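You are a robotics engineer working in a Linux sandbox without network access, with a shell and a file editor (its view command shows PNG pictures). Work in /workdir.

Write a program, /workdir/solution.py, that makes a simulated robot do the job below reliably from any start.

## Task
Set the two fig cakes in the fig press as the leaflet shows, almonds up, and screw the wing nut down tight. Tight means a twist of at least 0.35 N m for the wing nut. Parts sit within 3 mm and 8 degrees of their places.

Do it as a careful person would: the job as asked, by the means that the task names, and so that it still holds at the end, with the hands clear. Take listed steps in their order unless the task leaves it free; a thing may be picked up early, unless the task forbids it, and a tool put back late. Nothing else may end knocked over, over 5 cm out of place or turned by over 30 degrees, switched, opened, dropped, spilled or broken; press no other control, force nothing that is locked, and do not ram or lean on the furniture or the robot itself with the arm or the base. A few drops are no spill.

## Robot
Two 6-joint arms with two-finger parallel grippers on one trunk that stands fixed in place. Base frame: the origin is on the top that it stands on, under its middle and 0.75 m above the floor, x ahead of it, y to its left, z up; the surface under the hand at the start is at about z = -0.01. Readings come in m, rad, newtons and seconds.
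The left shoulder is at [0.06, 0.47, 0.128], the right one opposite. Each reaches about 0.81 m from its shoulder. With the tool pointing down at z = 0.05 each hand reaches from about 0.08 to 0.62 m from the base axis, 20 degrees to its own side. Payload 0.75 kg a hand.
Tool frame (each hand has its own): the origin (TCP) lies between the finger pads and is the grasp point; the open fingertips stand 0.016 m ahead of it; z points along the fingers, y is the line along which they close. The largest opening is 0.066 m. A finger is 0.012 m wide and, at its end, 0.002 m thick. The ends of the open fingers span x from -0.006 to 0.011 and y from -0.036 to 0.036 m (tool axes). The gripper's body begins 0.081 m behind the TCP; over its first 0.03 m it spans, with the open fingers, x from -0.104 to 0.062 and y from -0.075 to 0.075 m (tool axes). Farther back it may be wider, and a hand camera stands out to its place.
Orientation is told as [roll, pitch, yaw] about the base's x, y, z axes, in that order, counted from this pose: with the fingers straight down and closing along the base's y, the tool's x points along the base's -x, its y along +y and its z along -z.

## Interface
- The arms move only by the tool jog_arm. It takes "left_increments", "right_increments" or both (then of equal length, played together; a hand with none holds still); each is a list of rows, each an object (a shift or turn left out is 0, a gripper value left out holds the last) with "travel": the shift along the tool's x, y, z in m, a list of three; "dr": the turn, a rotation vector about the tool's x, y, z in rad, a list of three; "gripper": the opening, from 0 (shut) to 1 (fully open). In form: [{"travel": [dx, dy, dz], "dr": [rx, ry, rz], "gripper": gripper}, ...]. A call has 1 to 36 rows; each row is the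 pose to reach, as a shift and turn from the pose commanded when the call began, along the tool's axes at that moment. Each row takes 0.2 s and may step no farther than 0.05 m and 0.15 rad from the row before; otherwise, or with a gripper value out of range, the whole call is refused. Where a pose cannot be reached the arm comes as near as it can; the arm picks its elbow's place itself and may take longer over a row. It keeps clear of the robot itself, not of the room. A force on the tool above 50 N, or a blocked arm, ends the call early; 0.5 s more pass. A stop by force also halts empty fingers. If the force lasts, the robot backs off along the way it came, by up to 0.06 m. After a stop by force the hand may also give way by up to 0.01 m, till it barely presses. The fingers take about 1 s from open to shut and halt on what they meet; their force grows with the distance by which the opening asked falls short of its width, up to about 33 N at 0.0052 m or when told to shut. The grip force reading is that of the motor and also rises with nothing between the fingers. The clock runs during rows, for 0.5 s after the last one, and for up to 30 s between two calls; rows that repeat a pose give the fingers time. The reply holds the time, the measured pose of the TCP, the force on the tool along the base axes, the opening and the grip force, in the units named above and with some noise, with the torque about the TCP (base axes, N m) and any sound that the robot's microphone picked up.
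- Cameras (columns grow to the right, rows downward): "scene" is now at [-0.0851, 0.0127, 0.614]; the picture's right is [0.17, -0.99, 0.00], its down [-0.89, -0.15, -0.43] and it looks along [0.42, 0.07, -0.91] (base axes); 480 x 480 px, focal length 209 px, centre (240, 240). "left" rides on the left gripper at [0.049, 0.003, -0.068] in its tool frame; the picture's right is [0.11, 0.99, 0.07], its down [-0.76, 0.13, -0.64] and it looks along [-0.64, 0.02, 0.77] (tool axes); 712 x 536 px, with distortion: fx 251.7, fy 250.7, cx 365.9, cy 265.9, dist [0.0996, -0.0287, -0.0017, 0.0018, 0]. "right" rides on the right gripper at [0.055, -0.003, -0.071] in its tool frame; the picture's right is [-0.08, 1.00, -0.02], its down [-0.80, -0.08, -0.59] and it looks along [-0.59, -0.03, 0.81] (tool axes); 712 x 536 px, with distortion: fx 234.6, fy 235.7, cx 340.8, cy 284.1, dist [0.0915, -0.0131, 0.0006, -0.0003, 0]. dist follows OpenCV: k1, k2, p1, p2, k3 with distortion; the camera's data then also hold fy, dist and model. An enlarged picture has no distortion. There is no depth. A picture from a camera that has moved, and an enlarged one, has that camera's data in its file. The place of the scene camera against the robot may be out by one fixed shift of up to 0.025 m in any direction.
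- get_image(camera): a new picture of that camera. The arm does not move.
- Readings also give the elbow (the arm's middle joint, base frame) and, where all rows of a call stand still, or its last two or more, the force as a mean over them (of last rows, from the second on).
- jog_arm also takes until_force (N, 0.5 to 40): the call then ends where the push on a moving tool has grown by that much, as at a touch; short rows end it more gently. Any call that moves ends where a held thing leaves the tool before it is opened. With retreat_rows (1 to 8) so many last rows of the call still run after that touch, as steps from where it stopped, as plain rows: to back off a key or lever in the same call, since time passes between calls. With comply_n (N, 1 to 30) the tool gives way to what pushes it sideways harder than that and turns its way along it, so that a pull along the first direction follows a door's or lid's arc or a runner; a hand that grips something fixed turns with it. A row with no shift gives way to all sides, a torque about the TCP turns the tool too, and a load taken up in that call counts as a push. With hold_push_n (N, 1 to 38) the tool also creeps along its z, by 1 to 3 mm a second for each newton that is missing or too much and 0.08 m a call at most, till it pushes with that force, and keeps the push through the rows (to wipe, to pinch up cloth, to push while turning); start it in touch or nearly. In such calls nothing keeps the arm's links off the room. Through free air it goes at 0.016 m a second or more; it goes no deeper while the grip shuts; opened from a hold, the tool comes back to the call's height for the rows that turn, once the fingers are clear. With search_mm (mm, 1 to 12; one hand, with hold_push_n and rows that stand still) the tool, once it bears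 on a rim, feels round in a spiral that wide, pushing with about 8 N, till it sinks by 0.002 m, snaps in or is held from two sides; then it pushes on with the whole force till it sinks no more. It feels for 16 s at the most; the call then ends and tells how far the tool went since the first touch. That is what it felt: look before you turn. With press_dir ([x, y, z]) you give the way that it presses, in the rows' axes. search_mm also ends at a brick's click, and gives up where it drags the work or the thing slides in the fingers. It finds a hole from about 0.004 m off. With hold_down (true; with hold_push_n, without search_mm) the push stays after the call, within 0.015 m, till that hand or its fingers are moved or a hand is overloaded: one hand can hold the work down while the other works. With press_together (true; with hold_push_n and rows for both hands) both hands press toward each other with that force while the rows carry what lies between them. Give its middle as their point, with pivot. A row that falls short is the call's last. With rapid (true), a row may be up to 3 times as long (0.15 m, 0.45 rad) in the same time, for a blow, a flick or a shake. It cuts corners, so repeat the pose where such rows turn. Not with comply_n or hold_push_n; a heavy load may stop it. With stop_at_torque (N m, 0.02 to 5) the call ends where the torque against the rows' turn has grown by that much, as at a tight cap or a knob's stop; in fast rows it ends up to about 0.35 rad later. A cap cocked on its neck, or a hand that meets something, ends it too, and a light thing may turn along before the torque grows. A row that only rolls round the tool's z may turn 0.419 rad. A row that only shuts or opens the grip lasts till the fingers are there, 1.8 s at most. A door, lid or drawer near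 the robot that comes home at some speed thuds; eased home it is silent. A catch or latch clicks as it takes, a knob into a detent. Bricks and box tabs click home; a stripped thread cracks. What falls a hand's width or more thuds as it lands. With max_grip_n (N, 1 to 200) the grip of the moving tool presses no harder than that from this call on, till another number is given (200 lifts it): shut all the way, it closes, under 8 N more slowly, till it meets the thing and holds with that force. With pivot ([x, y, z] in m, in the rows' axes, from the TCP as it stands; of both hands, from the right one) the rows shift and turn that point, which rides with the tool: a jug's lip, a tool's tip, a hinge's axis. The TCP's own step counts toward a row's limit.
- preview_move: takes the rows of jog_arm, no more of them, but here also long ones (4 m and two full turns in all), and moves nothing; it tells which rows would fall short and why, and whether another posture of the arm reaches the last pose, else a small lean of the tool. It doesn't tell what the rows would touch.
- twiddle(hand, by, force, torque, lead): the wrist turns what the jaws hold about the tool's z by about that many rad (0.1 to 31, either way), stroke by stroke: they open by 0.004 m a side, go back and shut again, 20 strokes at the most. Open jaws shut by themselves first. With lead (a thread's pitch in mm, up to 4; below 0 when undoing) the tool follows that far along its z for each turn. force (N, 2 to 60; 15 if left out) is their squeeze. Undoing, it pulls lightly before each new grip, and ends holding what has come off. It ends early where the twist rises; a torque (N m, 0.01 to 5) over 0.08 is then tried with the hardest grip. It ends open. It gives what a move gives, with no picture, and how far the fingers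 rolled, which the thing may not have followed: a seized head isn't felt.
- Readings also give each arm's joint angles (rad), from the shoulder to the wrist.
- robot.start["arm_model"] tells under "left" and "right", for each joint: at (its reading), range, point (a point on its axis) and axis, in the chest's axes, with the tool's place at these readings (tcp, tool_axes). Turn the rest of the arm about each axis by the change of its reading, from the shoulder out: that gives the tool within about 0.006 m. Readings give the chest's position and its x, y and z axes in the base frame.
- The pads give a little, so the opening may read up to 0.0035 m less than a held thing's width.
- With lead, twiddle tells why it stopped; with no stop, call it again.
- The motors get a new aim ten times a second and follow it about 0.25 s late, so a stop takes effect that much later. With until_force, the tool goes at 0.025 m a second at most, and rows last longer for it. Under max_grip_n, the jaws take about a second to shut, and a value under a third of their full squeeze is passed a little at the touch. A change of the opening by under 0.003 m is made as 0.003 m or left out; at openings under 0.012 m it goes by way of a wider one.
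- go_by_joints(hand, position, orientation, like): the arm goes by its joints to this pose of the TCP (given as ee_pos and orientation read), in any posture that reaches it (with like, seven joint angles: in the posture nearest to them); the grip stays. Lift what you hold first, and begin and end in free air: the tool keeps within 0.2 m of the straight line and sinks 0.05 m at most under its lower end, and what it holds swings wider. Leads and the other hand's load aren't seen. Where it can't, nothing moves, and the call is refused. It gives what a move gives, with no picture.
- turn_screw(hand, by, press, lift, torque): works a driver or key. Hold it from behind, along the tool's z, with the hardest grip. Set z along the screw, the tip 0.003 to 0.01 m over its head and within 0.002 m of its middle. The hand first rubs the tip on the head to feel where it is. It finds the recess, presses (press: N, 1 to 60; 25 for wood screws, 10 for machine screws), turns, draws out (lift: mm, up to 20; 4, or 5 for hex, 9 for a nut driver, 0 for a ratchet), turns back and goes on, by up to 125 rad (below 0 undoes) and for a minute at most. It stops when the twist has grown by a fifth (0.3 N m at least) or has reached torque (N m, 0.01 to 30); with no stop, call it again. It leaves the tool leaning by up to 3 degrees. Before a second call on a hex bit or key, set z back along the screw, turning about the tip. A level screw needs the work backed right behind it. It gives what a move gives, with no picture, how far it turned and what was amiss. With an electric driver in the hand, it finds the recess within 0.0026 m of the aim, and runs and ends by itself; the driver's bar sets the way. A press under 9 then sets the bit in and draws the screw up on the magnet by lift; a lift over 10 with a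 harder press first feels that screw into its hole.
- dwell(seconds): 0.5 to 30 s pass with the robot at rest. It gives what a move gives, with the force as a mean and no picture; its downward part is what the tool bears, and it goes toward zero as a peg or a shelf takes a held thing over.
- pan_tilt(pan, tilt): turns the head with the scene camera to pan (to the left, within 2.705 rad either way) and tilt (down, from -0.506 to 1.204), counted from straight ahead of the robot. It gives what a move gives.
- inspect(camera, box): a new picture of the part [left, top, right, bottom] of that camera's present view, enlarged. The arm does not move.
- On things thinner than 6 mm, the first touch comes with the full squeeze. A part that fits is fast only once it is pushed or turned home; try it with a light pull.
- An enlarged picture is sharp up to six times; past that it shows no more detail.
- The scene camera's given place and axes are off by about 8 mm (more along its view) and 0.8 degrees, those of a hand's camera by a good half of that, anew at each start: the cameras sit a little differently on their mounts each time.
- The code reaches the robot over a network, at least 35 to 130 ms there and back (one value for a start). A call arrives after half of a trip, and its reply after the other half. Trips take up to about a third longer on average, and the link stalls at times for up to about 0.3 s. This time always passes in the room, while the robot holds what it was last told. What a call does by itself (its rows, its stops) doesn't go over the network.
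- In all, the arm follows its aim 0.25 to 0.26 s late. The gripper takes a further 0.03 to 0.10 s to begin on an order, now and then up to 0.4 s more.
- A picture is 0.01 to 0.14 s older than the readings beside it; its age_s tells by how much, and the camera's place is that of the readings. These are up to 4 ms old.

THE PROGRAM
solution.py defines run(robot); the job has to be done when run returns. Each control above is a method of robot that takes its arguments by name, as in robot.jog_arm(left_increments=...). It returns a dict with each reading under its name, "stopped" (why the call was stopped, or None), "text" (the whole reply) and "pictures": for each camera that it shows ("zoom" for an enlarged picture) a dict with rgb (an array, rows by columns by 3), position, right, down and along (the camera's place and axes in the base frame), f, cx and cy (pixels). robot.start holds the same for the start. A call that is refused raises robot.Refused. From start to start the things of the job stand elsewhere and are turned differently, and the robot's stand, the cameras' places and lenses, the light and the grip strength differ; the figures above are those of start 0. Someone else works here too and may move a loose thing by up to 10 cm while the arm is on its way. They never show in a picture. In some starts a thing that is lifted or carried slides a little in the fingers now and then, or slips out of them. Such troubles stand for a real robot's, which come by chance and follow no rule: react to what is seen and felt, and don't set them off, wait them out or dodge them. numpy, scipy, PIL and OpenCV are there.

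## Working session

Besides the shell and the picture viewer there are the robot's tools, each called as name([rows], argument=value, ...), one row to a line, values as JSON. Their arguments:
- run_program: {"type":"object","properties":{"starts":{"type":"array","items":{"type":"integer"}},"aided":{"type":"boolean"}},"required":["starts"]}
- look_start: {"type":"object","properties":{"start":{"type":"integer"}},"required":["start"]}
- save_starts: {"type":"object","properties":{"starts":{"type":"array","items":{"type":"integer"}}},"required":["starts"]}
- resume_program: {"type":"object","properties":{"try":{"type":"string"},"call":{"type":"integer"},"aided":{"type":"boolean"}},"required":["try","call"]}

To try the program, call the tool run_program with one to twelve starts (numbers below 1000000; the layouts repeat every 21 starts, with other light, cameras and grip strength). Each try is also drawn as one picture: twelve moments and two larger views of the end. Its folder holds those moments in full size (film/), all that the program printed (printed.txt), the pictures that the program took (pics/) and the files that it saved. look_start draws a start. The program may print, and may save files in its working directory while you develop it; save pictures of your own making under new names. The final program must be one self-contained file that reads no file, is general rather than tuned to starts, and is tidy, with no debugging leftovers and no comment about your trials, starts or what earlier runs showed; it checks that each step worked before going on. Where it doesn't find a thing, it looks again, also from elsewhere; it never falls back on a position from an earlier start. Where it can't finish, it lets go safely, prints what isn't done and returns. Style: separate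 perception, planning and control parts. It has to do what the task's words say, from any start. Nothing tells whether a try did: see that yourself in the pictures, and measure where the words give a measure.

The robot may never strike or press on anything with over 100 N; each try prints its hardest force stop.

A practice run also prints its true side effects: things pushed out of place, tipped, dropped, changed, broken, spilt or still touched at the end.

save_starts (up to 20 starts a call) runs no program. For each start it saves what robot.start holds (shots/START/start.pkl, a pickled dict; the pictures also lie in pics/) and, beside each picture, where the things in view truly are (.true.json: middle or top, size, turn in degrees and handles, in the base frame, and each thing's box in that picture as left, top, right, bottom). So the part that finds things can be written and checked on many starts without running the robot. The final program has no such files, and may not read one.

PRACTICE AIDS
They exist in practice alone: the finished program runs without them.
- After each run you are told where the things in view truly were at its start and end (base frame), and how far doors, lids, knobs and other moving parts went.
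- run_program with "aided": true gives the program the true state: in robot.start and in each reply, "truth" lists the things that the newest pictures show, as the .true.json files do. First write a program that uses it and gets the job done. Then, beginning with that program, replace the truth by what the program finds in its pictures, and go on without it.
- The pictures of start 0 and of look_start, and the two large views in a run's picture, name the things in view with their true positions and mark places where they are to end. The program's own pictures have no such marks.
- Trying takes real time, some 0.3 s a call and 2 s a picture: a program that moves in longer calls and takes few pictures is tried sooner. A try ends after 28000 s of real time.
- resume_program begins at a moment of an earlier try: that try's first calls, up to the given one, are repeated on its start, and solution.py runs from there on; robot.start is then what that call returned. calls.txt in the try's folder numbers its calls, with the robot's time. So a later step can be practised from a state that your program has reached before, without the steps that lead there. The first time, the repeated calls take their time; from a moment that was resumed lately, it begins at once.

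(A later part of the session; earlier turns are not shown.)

```bash
cd /workdir && cat src/30_world.py src/40_plan.py
```

```text
# ======================================================================================
# Perception: what stands where
# ======================================================================================

# Turns (axis, angle) that take a part from upright to the other ways in which it can lie.
RESTS = {"mould": [(0, 90)], "cake": [(0, 90), (0, 180)], "bar": [(0, 90)], "spring": [(0, 90)],
         "follower": [(0, 101), (1, 110), (0, 90), (1, 90), (0, 180)], "nut": [(0, 95), (0, 123)]}

# The order in which parts are looked for, and how high over the table they are kept (mm).
STORED_AT = {"bar": 0, "mould": 0, "cake": 10, "follower": 0, "nut": 8, "washer": 20, "spring": 8}
COUNTS = {"bar": 1, "mould": 2, "cake": 2, "follower": 2, "nut": 1, "washer": 1, "spring": 1}
BOARDS = {"fig board": ["cake"], "peg board": ["spring", "washer", "nut"]}
SCALES = (0.93, 0.98, 1.03, 1.08)


def rests(kind):
    return [np.eye(3)] + [about(axis, angle * DEG) for axis, angle in RESTS.get(kind, ())]


def robot_fixtures():
    """The robot's own parts that stand on the table."""
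    foot = [box((-160, 106), (-110, 110), (-10, 2)), Drum((108, 0), (108, 22)), Drum((80, 0), (80, 95)),
            Drum((58, 0), (58, 170)), box((-160, 0), (-55, 55), (0, 75))]
    mast = [Drum((52, -10), (52, 50)), extruded([(35, 0), (-130, 600), (-200, 600), (-35, 0)], 1, -35, 35)]
    return [Thing("robot", foot, pose((0.06, y, 0))) for y in 0.47 * SIDES] + [Thing("robot", mast, pose())]


class World:
    """All that is known of the things on the table."""

    AREA = np.array([(-0.08, -0.55), (0.64, 0.6)])
    LEAFLET_AREA = np.array([(0.2, -0.6), (0.75, 0.7)])
    SEEN = 0.4

    def __init__(self, table):
        self.table, self.scale = table, 1.0
        self.fixed = robot_fixtures()
        self.loose = []
        self.press = []
        self.mirages = []
        self.ground = [thing.position for thing in self.fixed]

    @property
    def things(self):
        return self.fixed + self.loose + self.press

    @property
    def base(self):
        return self.press[0]

    def resting(self, kind, rotation=np.eye(3), level=0.0, scale=None):
        """A thing at x = y = 0 whose lowest point is so many of its mm over the table."""
        thing = Thing(kind, SHAPES[kind], pose(rotation=rotation), scale or self.scale)
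        lift = self.table + level * thing.scale * MM - thing.corners()[:, 2].min()
        return thing.at(raised(thing.frame, lift))

    def _of_unknown_size(self, kind, top, area):
        models = [self.resting(kind, scale=scale) for scale in SCALES]
        return search(top, models, area, self.things, growth=0.02)[0]

    def find_leaflet(self, whole_view):
        leaflet = self._of_unknown_size("leaflet", TopView([whole_view], 0.3), self.LEAFLET_AREA)
        if leaflet.quality > 0.3:
            self.fixed.append(leaflet)

    def survey(self, top):
        """Takes in a look over the table: keeps what stands as it stood, and searches for the rest."""
        self._find_base(top)
        self.loose = [thing for thing in self.loose if self._still_stands(top, thing)]
        for kind, level in STORED_AT.items():
            self._find_parts(top, [self.resting(kind, level=level)])
        for kind, carries in BOARDS.items():
            places = [thing.position[:2] for thing in self.loose if thing.kind in carries]
            if places and not any(thing.kind == kind for thing in self.fixed):
                area = np.median(places, axis=0) - 0.05 * SIDES[:, None]
                self.fixed.append(self._of_unknown_size(kind, top, area))

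    def survey_again(self, top):
        self._find_base(top)
        self.loose = [thing for thing in self.loose if self._still_stands(top, thing)]
        for kind in STORED_AT:
            self._find_parts(top, [self.resting(kind, rotation) for rotation in rests(kind)], self._settled)

    def missing(self, kind):
        return COUNTS[kind] - sum(thing.kind == kind for thing in self.things)

    def _still_stands(self, top, thing):
        doubt = np.vstack([freedom(level=1.5 * MM, yaw=1 * DEG), along_sight(thing, top.frame, 3 * MM)])
        return fit(thing, views_of(thing, top.views), doubt, self.things, points=200).quality > 0.33

    def _find_base(self, top):
        if self.press and self._still_stands(top, self.base):
            return
        models = [self.resting("base", scale=scale) for scale in ([self.scale] if self.press else SCALES)]
        base = search(top, models, self.AREA, self.fixed, growth=0.0 if self.press else 0.02)[0]
        if base.quality < self.SEEN - 0.1 * bool(self.press):
            raise Trouble("the press was not found")
        if self.press:
            spin = wrap(yaw_of(base.frame) - yaw_of(self.base.frame), np.pi)
            self.move_press(base.at(pose(base.position, about(2, spin) @ self.base.frame[:3, :3])))
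        else:
            self.press, self.scale = [base], base.scale
        self.ground += list(base.corners())

    def _settled(self, thing, eye):
        """A thing that seems to lie on the table, moved toward the eye onto the slab that it lies on."""
        sight = eye - thing.middle()
        for slab in [self.base] + [board for board in self.fixed if board.kind in BOARDS]:
            thickness = slab.solids[0].corners[:, 2].max()
            moved_up = thing.at(shifted(thing.frame, sight * thickness * slab.scale * MM / sight[2]))
            if slab.solids[0].distance(slab.inward(moved_up.middle()) * (1, 1, 0) + UP) < 0:
                return moved_up
        return thing

    def _find_parts(self, top, models, settle=None):
        kind = models[0].kind
        if not self.missing(kind):
            return
        tries = self.missing(kind) + (7 if settle else 3)
        for thing in search(top, models, self.AREA, self.things, tries, depth=4 * MM, settle=settle):
            taken = any(overlap(thing, other) for other in self.loose + self.mirages)
            if self.missing(kind) and thing.quality > self.SEEN and not taken:
                self.loose.append(thing)
                self.ground += list(thing.corners())

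    def move_press(self, base):
        """Takes in a new pose of the base, which carries all that is on it."""
        step = base.frame @ inverse(self.base.frame)
        for thing in self.press:
            thing.frame = step @ thing.frame


# ======================================================================================
# Planning
# ======================================================================================

def skin(solids, spacing):
    """Points, in m, along the edges and just under the faces of solids drawn in mm."""
    points = []
    for solid in solids:
        lines = [np.linspace(low, high, int((high - low) / spacing) + 2)
                 for low, high in zip(solid.corners.min(axis=0), solid.corners.max(axis=0))]
        grid = np.stack(np.meshgrid(*lines), axis=-1).reshape(-1, 3)
        points += [grid[np.abs(solid.distance(grid)) < 0.15 * spacing], solid.corners]
    return MM * np.vstack(points)


BODY_POINTS = skin(HAND_BODY + [HAND_CAMERA], 9)


def hand_points(width):
    lines = [line for finger in hand_shape(width)[:4] for line in finger.lines]
    tips = np.vstack([finger.corners[:4] for finger in hand_shape(width + 3 * MM)[:2]])
    return np.vstack([MM * tips, MM * dotted(lines, 7)[0], BODY_POINTS])


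class Relief:
    """A height map of the table, against which the hand and its load are kept clear.

    Ground far from everything that was seen counts as taken up by unknown things.
    """

    CELL, CORNER, SHAPE = 2 * MM, np.array([-0.3, -0.85]), (600, 850)
    MARGINS = np.array([2, 5, 9, 14, 22]) * MM
    UNKNOWN_HEIGHT, KNOWN_BORDER = 0.17, 0.085

    def __init__(self, world, without=None):
        self.table = world.table
        hull = cv2.convexHull(self._cells(np.array(world.ground))[:, ::-1].astype(np.int32))
        away = cv2.distanceTransform(cv2.fillConvexPoly(np.ones(self.SHAPE, np.uint8), hull, 0),
                                     cv2.DIST_L2, 3) * self.CELL
        self.heights = (world.table + self.UNKNOWN_HEIGHT * (away > self.KNOWN_BORDER)).astype(np.float32)
        for thing in world.things:
            for solid in thing.solids if thing is not without else ():
                self._draw(thing, solid)
        if without is not None:
            foot = without.corners()[:, 2].min()
            self.heights[np.abs(self.heights - foot) < 5 * MM] = foot
        self.widened = [cv2.dilate(self.heights, cv2.getStructuringElement(
            cv2.MORPH_ELLIPSE, (2 * round(margin / self.CELL) + 1,) * 2)) for margin in self.MARGINS]

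    def _cells(self, points):
        return np.clip((points[..., :2] - self.CORNER) / self.CELL + 0.5,
                       0, np.array(self.SHAPE) - 1).astype(int)

    def _draw(self, thing, solid):
        cells = self._cells(thing.outward(solid.corners))
        part = tuple(slice(low, high + 1) for low, high in zip(cells.min(axis=0), cells.max(axis=0)))
        places = self.CORNER + self.CELL * np.mgrid[part].reshape(2, -1).T
        below = np.insert(places, 2, -0.2, axis=1)
        enter, leave = solid.span(thing.inward(below), thing.inward(below + UP), 0.0)
        tops = np.where(leave > enter, leave - 0.2, -1).reshape(self.heights[part].shape)
        self.heights[part] = np.maximum(self.heights[part], tops)

    def under(self, points, level=0):
        """The greatest height within one of the margins of each point."""
        return self.widened[level].take(self._cells(points) @ (self.SHAPE[1], 1))

    def lifts(self, tools, points, levels=range(len(MARGINS))):
        """How far each tool pose has to rise to keep each margin; fingertips may come close."""
        spots = carry(tools, points)
        cells = self._cells(spots) @ (self.SHAPE[1], 1)
        share = np.clip((FINGER_TIP[-1] * MM - points[:, 2]) / 0.08, 0.02, 1)
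        return np.array([(self.widened[level].take(cells) + self.MARGINS[level] * share
                          - spots[..., 2]).max(axis=-1) for level in levels])

    def travel_lift(self, tools, points, gap=18 * MM):
        spots = carry(tools, points)
        return (self.under(spots, -1) + gap - spots[..., 2]).max(axis=-1, initial=0)


@dataclass
class Hold:
    """Where the pads take a part (mm), along which of its axes they close, and on what width."""

    point: tuple
    axis: int
    width: float
    cost: float = 0.0


HOLDS = {
    "mould": [Hold((0, 0, 34), 0, 58.8)],
    "cake": [Hold((0, 0, 21), 0, 50), Hold((0, 0, 14), 0, 50, 1.5)],
    "follower": [Hold((0, 0, 35), 1, 39.8), Hold((0, 0, 28), 0, 30, 0.3)],
    "bar": [Hold((0, 0, 11), 1, 20), Hold((0, 0, 9), 2, 18, 1.0),
            *[Hold((x, 0, 11), 1, 20, 1.5) for x in 18 * SIDES]],
    "spring": [Hold((0, 0, 20), 0, 17.4)],
    "washer": [Hold((0, 0, 2), 0, 26), Hold((0, 0, 6.9), 0, 26, 0.5), Hold((0, 0, 8), 0, 26, 1.2)],
    "nut": [Hold((-2.5, 0, 9.5), 1, 20)],
}
PAD = np.array([2.5, 0, 10]) * MM
ALIKE_UPSIDE_DOWN = ("mould", "bar", "spring", "washer")


@dataclass
class Grasp:
    frame: np.ndarray
    width: float
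    cost: float = 0.0

    @property
    def opening(self):
        return min(self.width + 12 * MM, OPENING)


@dataclass
class Seat:
    """Where a part is to go: its pose, the height over it at which the part first meets what
    guides it, and the greatest height from which it may be let go."""

    frame: np.ndarray
    entry: float = 0.0
    drop: float = 0.0
    plumb: bool = False


@dataclass
class Move:
    cost: float
    hand: str = None
    grasp: Grasp = None
    seat: Seat = None


def grasps_of(thing):
    return [Grasp(pose(np.multiply(hold.point, thing.scale * MM),
                       closing[hold.axis] @ about(1, lean * DEG) @ TOOL_DOWN) @ pose(-PAD),
                  hold.width * thing.scale * MM, hold.cost)
            for closing in [(about(2, np.pi / 2), np.eye(3), about(0, np.pi / 2))]
            for hold in HOLDS[thing.kind] for lean in (*range(-40, 41, 10), *np.outer(
                SIDES, (50, 65, 80, 95, 110, 130, 145)).ravel())]


def twins(kind):
    """The motions, in a part's own frame, after which it fills the same space."""
    step = 180 if PERIODS[kind] == np.pi else 15
    turns = pose(rotation=about(2, np.arange(0, 360, step) * DEG))
    if kind not in ALIKE_UPSIDE_DOWN:
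        return turns
    flip = pose((0, 0, SHAPES[kind][0].corners[:, 2].max() * MM), about(0, np.pi))
    return np.concatenate([turns, turns @ flip])


def reach_cost(kin, tools):
    """Grows as the arm is stretched out or nears a limit; infinite where it does not reach."""
    q = kin.solve(tools)
    spare = kin.spare(q)
    cost = 4 * np.maximum(1.1 - q[..., 2], 0) ** 2 + 8 * np.maximum(0.35 - spare, 0) ** 2
    return np.where((spare > 0.08) & (q[..., 2] > 0.3) & (q[..., 4] > 0.3), cost, np.inf)


class Planner:
    """Chooses the hand, the grasp and, where one move will not do, a place to set a part down."""

    TIGHTNESS_COSTS = np.array([5.0, 2.2, 1.0, 0.35, 0.0])
    HOVER, RELAY_COST = 0.035, 2.0

    def __init__(self, world, arms, thing):
        self.world, self.arms, self.thing = world, arms, thing
        self.relief = Relief(world, without=thing)
        self.twins = twins(thing.kind)
        self.twins[:, :3, 3] *= thing.scale

    def rate(self, seat, grasp):
        """For a part at a seat: the tool's poses, and each hand's costs for them."""
        tools = seat.frame @ self.twins @ grasp.frame
        lean = np.arccos(np.clip(-tools[:, 2, 2], -1, 1))
        cost = np.where(lean < (8 if seat.plumb else 62) * DEG, (lean / (32 * DEG)) ** 2, np.inf)
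        costs = np.array([cost + np.maximum(reach_cost(kin, tools),
                                            reach_cost(kin, raised(tools, seat.entry + self.HOVER)))
                          + 0.02 * np.abs(np.nan_to_num(kin.solve(tools)[:, 5]))
                          for kin in map(self.arms.get, HANDS)])
        some = np.isfinite(costs).any(axis=0)
        if some.any():
            lifts = np.maximum(self.relief.lifts(tools[some], hand_points(grasp.opening)), 0)
            options = np.where(lifts <= seat.drop, self.TIGHTNESS_COSTS[:, None] + 20 * lifts, np.inf)
            costs[:, some] += options.min(axis=0)
            tools[some] = raised(tools[some], np.choose(options.argmin(axis=0), lifts))
        return tools, costs

    def best_tool(self, hand, seat, grasp):
        """The best pose of a hand to leave the part at a seat."""
        tools, costs = self.rate(seat, grasp)
        costs = costs[HANDS.index(hand)]
        if np.isinf(costs.min()):
            raise Trouble(f"the {self.thing.kind} cannot be set down as it is held")
        return tools[costs.argmin()]

    def _table(self, seat, grasps):
        """Costs by grasp, hand and twin."""
        return np.array([self.rate(seat, grasp)[1] + grasp.cost / 2 for grasp in grasps])

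    def _best(self, grasps, taking, putting, seat):
        costs = taking.min(axis=2) + putting.min(axis=2)
        index, hand = np.unravel_index(costs.argmin(), costs.shape)
        twin = self.twins[taking[index, hand].argmin()]
        return Move(costs.min(), HANDS[hand], replace(grasps[index], frame=twin @ grasps[index].frame), seat)

    def _free_places(self, rotation, near, count):
        """Free places on the bare table, by how near they are to the farthest of some points."""
        model = self.world.resting(self.thing.kind, rotation)
        round_ = PERIODS[model.kind] != np.pi and abs(rotation[2, 2]) > 0.99
        yaws = np.arange(0, 1 if round_ else 180 if rotation[2, 2] > 0.99 else 360, 20) * DEG
        spots = np.mgrid[0.06:0.5:0.012, -0.3:0.3:0.012, 0:1].reshape(3, -1).T
        frames = (pose(spots[:, None], about(2, yaws)) @ model.frame).reshape(-1, 4, 4)
        outline = carry(frames, skin(model.solids, 12)[::2] * model.scale)
        crowded = [self.relief.under(outline, level).max(axis=1) > self.world.table + 5.5 * MM
                   for level in (2, 4)]
        far = np.linalg.norm(frames[:, None, :2, 3] - np.array(near)[:, :2], axis=-1).max(axis=1)
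        far = np.where(crowded[0], np.inf, far + 0.03 * crowded[1])
        for _ in range(count):
            best = frames[far.argmin()]
            if np.isfinite(far.min()):
                yield Seat(best, drop=7 * MM if model.kind == "washer" else 1 * MM)
            far[np.linalg.norm((frames - best)[:, :3] * (0.03, 0.03, 0.03, 1), axis=(1, 2)) < 0.025] = np.inf

    def place_near(self, hand, tool, grasp):
        """A free place at which a hand can leave the part as it holds it."""
        options = [(self.rate(place, grasp)[1][HANDS.index(hand)].min() + 3 * number, place)
                   for number, rotation in enumerate(rests(self.thing.kind)[:2])
                   for near in ([tool[:3, 3]], [tool[:3, 3], self.arms[hand].shoulder])
                   for place in self._free_places(rotation, near, 25)]
        cost, place = min(options, key=lambda option: option[0], default=(np.inf, None))
        if np.isinf(cost):
            raise Trouble(f"there is no free place for the {self.thing.kind}")
        return place

    def next_move(self, seat, hands=HANDS):
        """The best move of the part to its seat, or else toward it, by one of some hands."""
        grasps = grasps_of(self.thing)
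        taking = self._table(Seat(self.thing.frame), grasps)
        taking[:, [hand not in hands for hand in HANDS]] = np.inf
        putting = self._table(seat, grasps)
        moves = [self._best(grasps, taking, putting, seat)]
        if moves[0].cost > taking.min() + putting.min() + self.RELAY_COST:
            tilt = min(map(tilt_of, self.thing.frame @ self.twins))
            shoulders = [kin.shoulder for kin in self.arms.values()]
            for rotation in rests(self.thing.kind)[:1 if tilt < 2.4 else 2]:
                places = [*self._free_places(rotation, shoulders, 24),
                          *self._free_places(rotation, [self.thing.position], 12 * (tilt > 0.5))]
                for place in places:
                    there = self._table(place, grasps)
                    move = self._best(grasps, taking, there, place)
                    if place.drop > 1 * MM:
                        there = self._table(Seat(place.frame), grasps)
                    onward = self._best(grasps, there, putting, None).cost
                    move.cost += self.RELAY_COST + (min(onward, 15) if tilt > 0.5 else onward)
                    moves.append(move)
        best = min(moves, key=lambda move: move.cost)
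        if np.isinf(best.cost):
            raise Trouble(f"there is no way to move the {self.thing.kind}")
        return best


def route(kin, start, target, relief, points):
    """Joint angles along which the hand and its load pass clear of everything to a pose,
    or to the lowest clear place over it."""
    shares = np.linspace(0, 1, 41)
    direct = kin.tool(start + shares[:, None] * (kin.solve(target) - start))
    outward = unit((direct[:, :3, 3] - kin.shoulder) * (1, 1, 0))
    best, least = None, np.inf
    for bulge in (0, -0.04, -0.09, -0.15, -0.22, 0.05, 0.1) if not np.isnan(direct).any() else ():
        tools = shifted(direct, bulge * np.sin(np.pi * shares)[:, None] * outward)
        lifts = relief.travel_lift(tools, points)
        along = np.cumsum(np.linalg.norm(np.diff(tools[:, :3, 3], axis=0, prepend=tools[:1, :3, 3]), axis=1)
                          + 1 * MM)
        lifts = np.max(lifts - 1.2 * np.maximum(np.abs(along - along[:, None]) - 0.01, 0), axis=1)
        last = relief.travel_lift(target, points)
        tools = np.concatenate([raised(tools[0], np.linspace(0, lifts[0], 5)), raised(tools, lifts),
                                raised(target, np.linspace(lifts[-1], last, 5))])
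        path = kin.solve(tools)
        length = np.linalg.norm(np.diff(tools[:, :3, 3], axis=0) * (1, 1, 2), axis=1).sum()
        if kin.spare(path).min() > 0.02 and path[:, 2].min() > 0.2 and length < least:
            best, least = path[1:], length
    if best is None:
        raise Trouble("there is no clear way for the arm")
    return best


def viewpoints(kin, tool, camera, thing, riders, others, relief, points):
    """Two clear poses near a tool pose from which its camera sees a thing well, at an angle.

    The camera is given in the tool's frame, as are the riders: the hand and its load.
    """
    tools = shifted(tool, np.mgrid[-0.075:0.08:0.025, -0.075:0.08:0.025, 0:1].reshape(3, -1).T)
    tools = raised(tools, relief.travel_lift(tools, points))
    tools = tools[np.isfinite(reach_cost(kin, tools))]
    if len(tools) < 2:
        raise Trouble(f"there is no place from which to look at the {thing.kind}")
    eyes, scores = (tools @ camera.frame)[:, :3, 3], []
    for option, eye in zip(tools, eyes):
        outline = thing.outline(eye, thing.radius() / MM / 6)[0]
        local = carry(inverse(option), outline)
        pixels, seen = camera.project(local)
        seen &= np.all((pixels > 25) & (pixels < camera.size - 25), axis=1)
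        for rider in riders:
            seen &= ~rider.hides(local, camera.eye, 4.0)
        for other in others:
            seen &= ~other.hides(outline, eye)
        detour = np.linalg.norm((option - tool)[:2, 3])
        scores.append(seen.mean() ** 2 / (np.linalg.norm(eye - thing.middle()) + 0.5 * detour))
    sights = unit(eyes - thing.middle())
    angles = np.minimum(np.linalg.norm(sights - sights[:, None], axis=-1), 0.45)
    pair = np.unravel_index(np.argmax(np.outer(scores, scores) * angles), angles.shape)
    return sorted(tools[list(pair)], key=lambda option: -np.linalg.norm((option - tool)[:3, 3]))
```

```bash
cd /workdir && cat src/00_geometry.py src/05_solids.py src/10_parts.py
```

```text
"""Assembles the fig press: moulds, cakes, followers, bar, spring, washer and wing nut.

The file has five parts: geometry, perception, planning, control and the job itself.
Lengths are in m, angles in rad; a pose is a 4 x 4 matrix in the base frame.
"""
import copy
import itertools
from dataclasses import dataclass, field, replace
from functools import cached_property, partial

import cv2
import numpy as np
from scipy.optimize import least_squares
from scipy.spatial.transform import Rotation

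MM = 0.001
DEG = np.pi / 180
HANDS = ("left", "right")
SIDES = np.array([1, -1])
UP = np.array([0.0, 0.0, 1.0])
TOOL_DOWN = np.diag([-1.0, 1.0, -1.0])


class Trouble(Exception):
    """A step did not work out; it may be tried again after a new look."""


# ======================================================================================
# Geometry
# ======================================================================================

def unit(v):
    return v / (np.linalg.norm(v, axis=-1, keepdims=True) + 1e-12)


def wrap(angle, period=2 * np.pi):
    return (angle + period / 2) % period - period / 2


def about(axis, angle):
    """Rotation matrices about coordinate axis 0, 1 or 2."""
    angle = np.asarray(angle, float)
    i, j = (axis + 1) % 3, (axis + 2) % 3
    out = np.zeros(angle.shape + (3, 3))
    out[..., axis, axis] = 1
    out[..., i, i] = out[..., j, j] = np.cos(angle)
    out[..., j, i] = np.sin(angle)
    out[..., i, j] = -np.sin(angle)
    return out


def turn(vector):
    return cv2.Rodrigues(np.asarray(vector, float))[0]


def turn_vector(matrix):
    return Rotation.from_matrix(matrix).as_rotvec()


def turn_onto(a, b):
    """The least rotation that takes direction a to direction b."""
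    axis = np.cross(a, b)
    return turn(unit(axis) * np.arctan2(np.linalg.norm(axis), np.dot(a, b)))


def pose(position=(0, 0, 0), rotation=np.eye(3)):
    position, rotation = np.asarray(position, float), np.asarray(rotation, float)
    out = np.zeros(np.broadcast_shapes(position.shape[:-1], rotation.shape[:-2]) + (4, 4))
    out[..., :3, :3], out[..., :3, 3], out[..., 3, 3] = rotation, position, 1
    return out


def inverse(frame):
    back = np.swapaxes(frame[..., :3, :3], -1, -2)
    return pose(-(back @ frame[..., :3, 3:])[..., 0], back)


def carry(frame, points):
    """Points given in a frame (or in each of several), told in that frame's parent."""
    return points @ np.swapaxes(frame[..., :3, :3], -1, -2) + (
        frame[:3, 3] if frame.ndim == 2 else frame[..., None, :3, 3])


def shifted(frame, vector):
    return pose(vector) @ frame


def raised(frame, height):
    return shifted(frame, np.multiply.outer(height, UP))


def yaw_of(frame):
    return np.arctan2(frame[1, 0], frame[0, 0])


def tilt_of(frame):
    return np.arccos(np.clip(frame[2, 2], -1, 1))


class Kinematics:
    """One arm. Its angles: waist, shoulder, elbow, forearm roll, wrist pitch, wrist roll."""

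    FLANGE = np.array([[0.0, 0, 1], [0, 1, 0], [-1, 0, 0]])

    def __init__(self, model, chest):
        self.offsets, self.foot = np.zeros(6), np.eye(4)
        real = [i for i, axis in enumerate(model["axis"]) if np.any(axis)]
        points = np.array(model["point"])[real] + chest
        tool = pose(np.add(model["tcp"], chest), np.transpose(model["tool_axes"]))
        self.shoulder = points[1]
        self.upper = np.linalg.norm(points[2] - points[1])
        self.fore = np.linalg.norm(points[4] - points[2])
        self.hand = np.linalg.norm(tool[:3, 3] - points[4])
        angles = self.solve(tool)
        nudged = self.tool(angles + 0.1 * np.eye(6))[:, :3, :3]
        axes = turn_vector(nudged @ tool[:3, :3].T)
        sign = np.sign(np.sum(axes * np.array(model["axis"])[real], axis=1))
        spans = np.array(model["range"])[real] - np.array(model["at"])[real, None]
        self.limits = np.sort(angles[:, None] + sign[:, None] * spans, axis=1)

    def with_errors(self, offsets, shift, tilt):
        """The same arm with its joints' zeros off, and its foot shifted and tilted."""
        arm = copy.copy(self)
        arm.offsets = offsets
        arm.foot = pose(self.shoulder + shift, turn([*tilt, 0])) @ pose(-self.shoulder)
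        return arm

    def tool(self, q):
        q = q + self.offsets
        upper_arm = about(2, q[..., 0]) @ about(1, q[..., 1])
        forearm = upper_arm @ about(1, q[..., 2] - np.pi / 2)
        hand = forearm @ about(0, q[..., 3]) @ about(1, q[..., 4]) @ about(0, q[..., 5])
        position = self.upper * upper_arm[..., 2] + self.fore * forearm[..., 0] + self.hand * hand[..., 0]
        return self.foot @ pose(self.shoulder + position, hand @ self.FLANGE)

    def solve(self, tool):
        """Angles for tool poses, with the elbow up; NaN where a pose is too far."""
        tool = inverse(self.foot) @ tool
        wrist = tool[..., :3, 3] - self.hand * tool[..., :3, 2] - self.shoulder
        waist = np.arctan2(wrist[..., 1], wrist[..., 0])
        out, high = np.hypot(wrist[..., 0], wrist[..., 1]), wrist[..., 2]
        cos = (out ** 2 + high ** 2 - self.upper ** 2 - self.fore ** 2) / (2 * self.upper * self.fore)
        elbow = np.arccos(np.where(np.abs(cos) < 1, cos, np.nan))
        shoulder = np.arctan2(out, high) - np.arctan2(
            self.fore * np.sin(elbow), self.upper + self.fore * cos)
        forearm = about(2, waist) @ about(1, shoulder + elbow - np.pi / 2)
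        m = np.swapaxes(forearm, -1, -2) @ tool[..., :3, :3] @ self.FLANGE.T
        return np.stack([waist, shoulder, elbow, np.arctan2(m[..., 1, 0], -m[..., 2, 0]),
                         np.arctan2(np.hypot(m[..., 1, 0], m[..., 2, 0]), m[..., 0, 0]),
                         np.arctan2(m[..., 0, 1], m[..., 0, 2])], axis=-1) - self.offsets

    def spare(self, q):
        """How far the angles are from their nearest limit; below 0 where out of reach."""
        room = np.minimum(q - self.limits[:, 0], self.limits[:, 1] - q).min(axis=-1)
        return np.nan_to_num(room, nan=-1.0)


class Prism:
    """A convex solid between two polygons with matching corners; marks are lines drawn on it."""

    bore = None

    def __init__(self, first, second, marks=()):
        first, second = np.asarray(first, float), np.asarray(second, float)
        self.marks = list(marks)
        self.corners = np.vstack([first, second])
        self.middle = self.corners.mean(axis=0)
        ahead = np.roll(np.arange(len(first)), -1)
        caps = [np.cross(cap, cap[ahead]).sum(axis=0) for cap in (first, second)]
        normals = unit(np.vstack([np.cross(first[ahead] - first, second - first)] + caps))
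        anchors = np.vstack([first, first[0], second[0]])
        normals *= np.sign(np.sum(normals * (anchors - self.middle), axis=1, keepdims=True))
        self.planes = normals, np.sum(normals * anchors, axis=1)
        self.lines = [*zip(first, first[ahead]), *zip(second, second[ahead]), *zip(first, second)]

    def edges(self, eye, spacing):
        """Points along the solid's edges, hidden ones too, and the edges' directions there."""
        return dotted(self.lines + self.marks, spacing)

    def distance(self, points):
        """About how far points are outside; below 0 inside."""
        outside = (points @ self.planes[0].T - self.planes[1]).max(axis=-1)
        return outside if self.bore is None else np.maximum(outside, -self.bore.distance(points))

    def span(self, points, eye, swell):
        """The shares of the way from each point to the eye where it enters and leaves the solid."""
        gap = self.planes[1] + swell - points @ self.planes[0].T
        rate = (eye - points) @ self.planes[0].T + 1e-12
        share = gap / rate
        return np.where(rate < 0, share, 0).max(axis=1), np.where(rate > 0, share, 1).min(axis=1)

    def hides(self, points, eye, swell):
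        """Whether the solid, swollen a little, stands between each point and the eye."""
        enter, leave = self.span(points, eye, swell)
        inside = leave - enter
        if self.bore is not None:
            first, last = self.bore.span(points, eye, -swell)
            inside -= np.maximum(np.minimum(leave, last) - np.maximum(enter, first), 0)
        return inside > 1e-5


class Drum(Prism):
    """An upright cylinder or cone, with or without a bore; low and high are (radius, height)."""

    def __init__(self, low, high, bore=0.0, x=0.0, foot_shows=True, marks=()):
        self.low, self.high, self.x = low, high, x
        super().__init__(self._ring(*low, 24)[0], self._ring(*high, 24)[0], marks)
        self.rings = [high] + [low] * foot_shows
        if bore:
            self.bore = Drum((1.01 * bore, -999), (1.01 * bore, 999), x=x)
            self.rings += [(bore, height) for _, height in self.rings]

    def _ring(self, radius, height, count):
        axes = about(2, np.arange(count) * 2 * np.pi / count)
        return radius * axes[..., 0] + (self.x, 0, height), axes[..., 1]

    def edges(self, eye, spacing):
        parts = [self._ring(r, z, max(int(2 * np.pi * r / spacing), 8)) for r, z in self.rings]
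        (r0, z0), (r1, z1) = self.low, self.high
        ratio = (r0 + (r1 - r0) * (eye[2] - z0) / (z1 - z0)) / np.hypot(eye[0] - self.x, eye[1])
        sides = about(2, np.arctan2(eye[1], eye[0] - self.x) + np.arccos(np.clip(ratio, -1, 1)) * SIDES)
        flanks = [(r0 * side + (self.x, 0, z0), r1 * side + (self.x, 0, z1)) for side in sides[..., 0]]
        return joined(parts + [dotted(flanks * int(abs(ratio) < 1) + self.marks, spacing)])


def joined(parts):
    return tuple(np.concatenate(column) for column in zip(*parts))


def dotted(lines, spacing):
    """Evenly spaced points along a list of lines, and the lines' directions there."""
    starts, ends = np.reshape(lines, (-1, 2, 3)).swapaxes(0, 1)
    reached = np.cumsum(np.linalg.norm(ends - starts, axis=1))
    marks = np.arange(spacing / 2, reached.max(initial=0), spacing)
    line = np.searchsorted(reached, marks)
    directions = unit(ends - starts)[line]
    return ends[line] - directions * (reached[line] - marks)[:, None], directions


def loop(points):
    return list(zip(points, np.roll(points, -1, axis=0)))


def extruded(outline, axis, low, high, marks=()):
    """A polygon drawn out along a coordinate axis."""
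    return Prism(*[np.insert(np.asarray(outline, float), axis, at, axis=1) for at in (low, high)], marks)


def box(x, y, z, marks=()):
    return extruded([(x[0], y[0]), (x[1], y[0]), (x[1], y[1]), (x[0], y[1])], 2, *z, marks)


@dataclass(eq=False)
class Thing:
    """A shape, which is a list of solids drawn in mm, at a pose and a scale."""

    kind: str
    solids: list
    frame: np.ndarray
    scale: float = 1.0
    quality: float = 0.0

    @property
    def position(self):
        return self.frame[:3, 3]

    def at(self, frame):
        return replace(self, frame=frame)

    def outward(self, points):
        return carry(self.frame, np.asarray(points, float) * (self.scale * MM))

    def inward(self, points):
        return carry(inverse(self.frame), points) / (self.scale * MM)

    def corners(self):
        return self.outward(np.vstack([solid.corners for solid in self.solids]))

    def middle(self):
        corners = np.vstack([solid.corners for solid in self.solids])
        return self.outward((corners.min(axis=0) + corners.max(axis=0)) / 2)

    def radius(self):
        return np.linalg.norm(self.corners() - self.middle(), axis=1).max()

    def distance(self, points):
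        local = self.inward(points)
        return np.min([solid.distance(local) for solid in self.solids], axis=0) * self.scale * MM

    def hides(self, points, eye, swell=-0.15):
        points, eye = self.inward(points), self.inward(eye)
        return np.any([solid.hides(points, eye, swell) for solid in self.solids], axis=0)

    def outline(self, eye, spacing):
        """The points of its edges that an eye sees, spacing mm apart, and their directions."""
        points, tangents = joined([solid.edges(self.inward(eye), spacing) for solid in self.solids])
        points = self.outward(points)
        seen = ~self.hides(points, eye)
        return points[seen], tangents[seen] @ self.frame[:3, :3].T


# ======================================================================================
# The things of the job, drawn in mm at their nominal size, each with its foot at z = 0
# ======================================================================================

def mirrored(outline):
    return [np.array(outline) * (side, 1) for side in SIDES]


def oval(x, z, long, short):
    angles = np.arange(16) * np.pi / 8
    return np.column_stack([x + long * np.cos(angles), short * np.sin(angles), np.full(16, z)])


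def leaflet_frame(left, right, low, high):
    slope = np.array([0, np.sin(28 * DEG), np.cos(28 * DEG)])
    return loop([(x, -0.2, 0) + up * slope
                 for x, up in ((left, low), (right, low), (right, high), (left, high))])


def boss(x):
    return [Drum((25.7, PLATE_TOP), (25.7, BOSS_TOP - 1.4), x=x, foot_shows=False),
            Drum((25.7, BOSS_TOP - 1.4), (24.6, BOSS_TOP), x=x, foot_shows=False)]


PLATE_TOP, BOSS_TOP, BOSS_X, STUD_TOP = 28, 34, 70, 167.5
CAKE_WIDTH = 50 * MM
STUD_TIP = [Drum((4, 148), (4, STUD_TOP - 3), foot_shows=False),
            Drum((4, STUD_TOP - 3), (2.7, STUD_TOP), foot_shows=False)]
ALMONDS = [line for axes in about(2, np.arange(5) * 72 * DEG)
           for line in loop(oval(13.5, 26.8, 5.8, 3.4) @ axes.T)]

SHAPES = {
    "base": [box((-124.2, 124.2), (-54.4, 54.4), (0, PLATE_TOP - 2)), *boss(BOSS_X), *boss(-BOSS_X),
             Drum((11.1, PLATE_TOP), (11.1, 31), foot_shows=False),
             Drum((3.8, 31), (3.9, 148), foot_shows=False), *STUD_TIP],
    "mould": [Drum((29.4, 0), (29.4, 48), bore=27)],
    "cake": [Drum((25, 0), (25, 24)), Drum((25, 24), (23, 26.2), foot_shows=False, marks=ALMONDS)],
    "follower": [Drum((25.5, 0), (25.5, 17)), box((-15, 15), (-10.5, 10.5), (17, 34)),
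                 *[extruded(cheek, 0, -15, 15) for cheek in mirrored(
                     [(10.4, 17), (19.9, 17), (19.9, 44.5), (18.4, 46), (11.9, 46), (10.4, 44.5)])]],
    "bar": [box((-100, 100), (-10, 10), (0, 18), loop(oval(0, 18, 4.7, 4.7)) + loop(oval(0, 0, 4.7, 4.7)))],
    "spring": [Drum((8.7, 0), (8.7, 30), bore=4.7)],
    "washer": [Drum((13, 0), (13, 5), bore=4.5)],
    "nut": [Drum((10.3, 0), (9, 14.7), bore=4.3),
            *[extruded(wing, 1, -1.65, 1.65) for wing in mirrored(
                [(8, 3.2), (19.2, 5.5), (27, 16.7), (24.5, 26), (15.8, 26), (8, 11.3)])]],
    "peg board": [box((-100, 100), (-40, 40), (0, 8))],
    "fig board": [box((-85, 85), (-44.5, 44.5), (0, 10))],
    "leaflet": [extruded([(0, 0), (192, 0), (141.4, 266)], 0, -210, 210,
                         leaflet_frame(-203, 0, 8, 94) + leaflet_frame(23.5, 179, 12.7, 78)
                         + leaflet_frame(-102, 102, 94, 182))],
}

# The turn about its own z after which a thing looks the same again; 0 for round things.
PERIODS = {"base": np.pi, "mould": 0, "cake": 72 * DEG, "follower": np.pi, "bar": np.pi, "spring": 0,
           "washer": 0, "nut": np.pi, "peg board": np.pi, "fig board": np.pi, "leaflet": 2 * np.pi}


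def finger_pieces(width, first, second):
    """Both fingers between two cuts, each given as x from, x to, inner y, outer y and z."""
    def cut(side, x0, x1, inner, outer, z):
        return [(x, side * (width / MM / 2 + y), z)
                for x, y in ((x0, inner), (x1, inner), (x1, outer), (x0, outer))]

    return [Prism(cut(side, *first), cut(side, *second)) for side in SIDES]


OPENING = 66 * MM
FINGER_TIP, FINGER_KNUCKLE, FINGER_ROOT = (
    (-1.3, 8.7, 0, 0.2, 16), (-18.2, 17.6, 4.6, 23.6, -31), (-30, 33, 7.8, 25.5, -64))
HAND_BODY = [box((-36, 20), (-74, 74), (-100, -64)), box((-108, -36), (-25, 25), (-135, -81)),
             Drum((42, -230), (42, -100))]
HAND_CAMERA = box((40, 64), (-12, 12), (-95, -64))


def hand_shape(width):
    return (finger_pieces(width, FINGER_TIP, FINGER_KNUCKLE)
            + finger_pieces(width, FINGER_KNUCKLE, FINGER_ROOT) + HAND_BODY)
```

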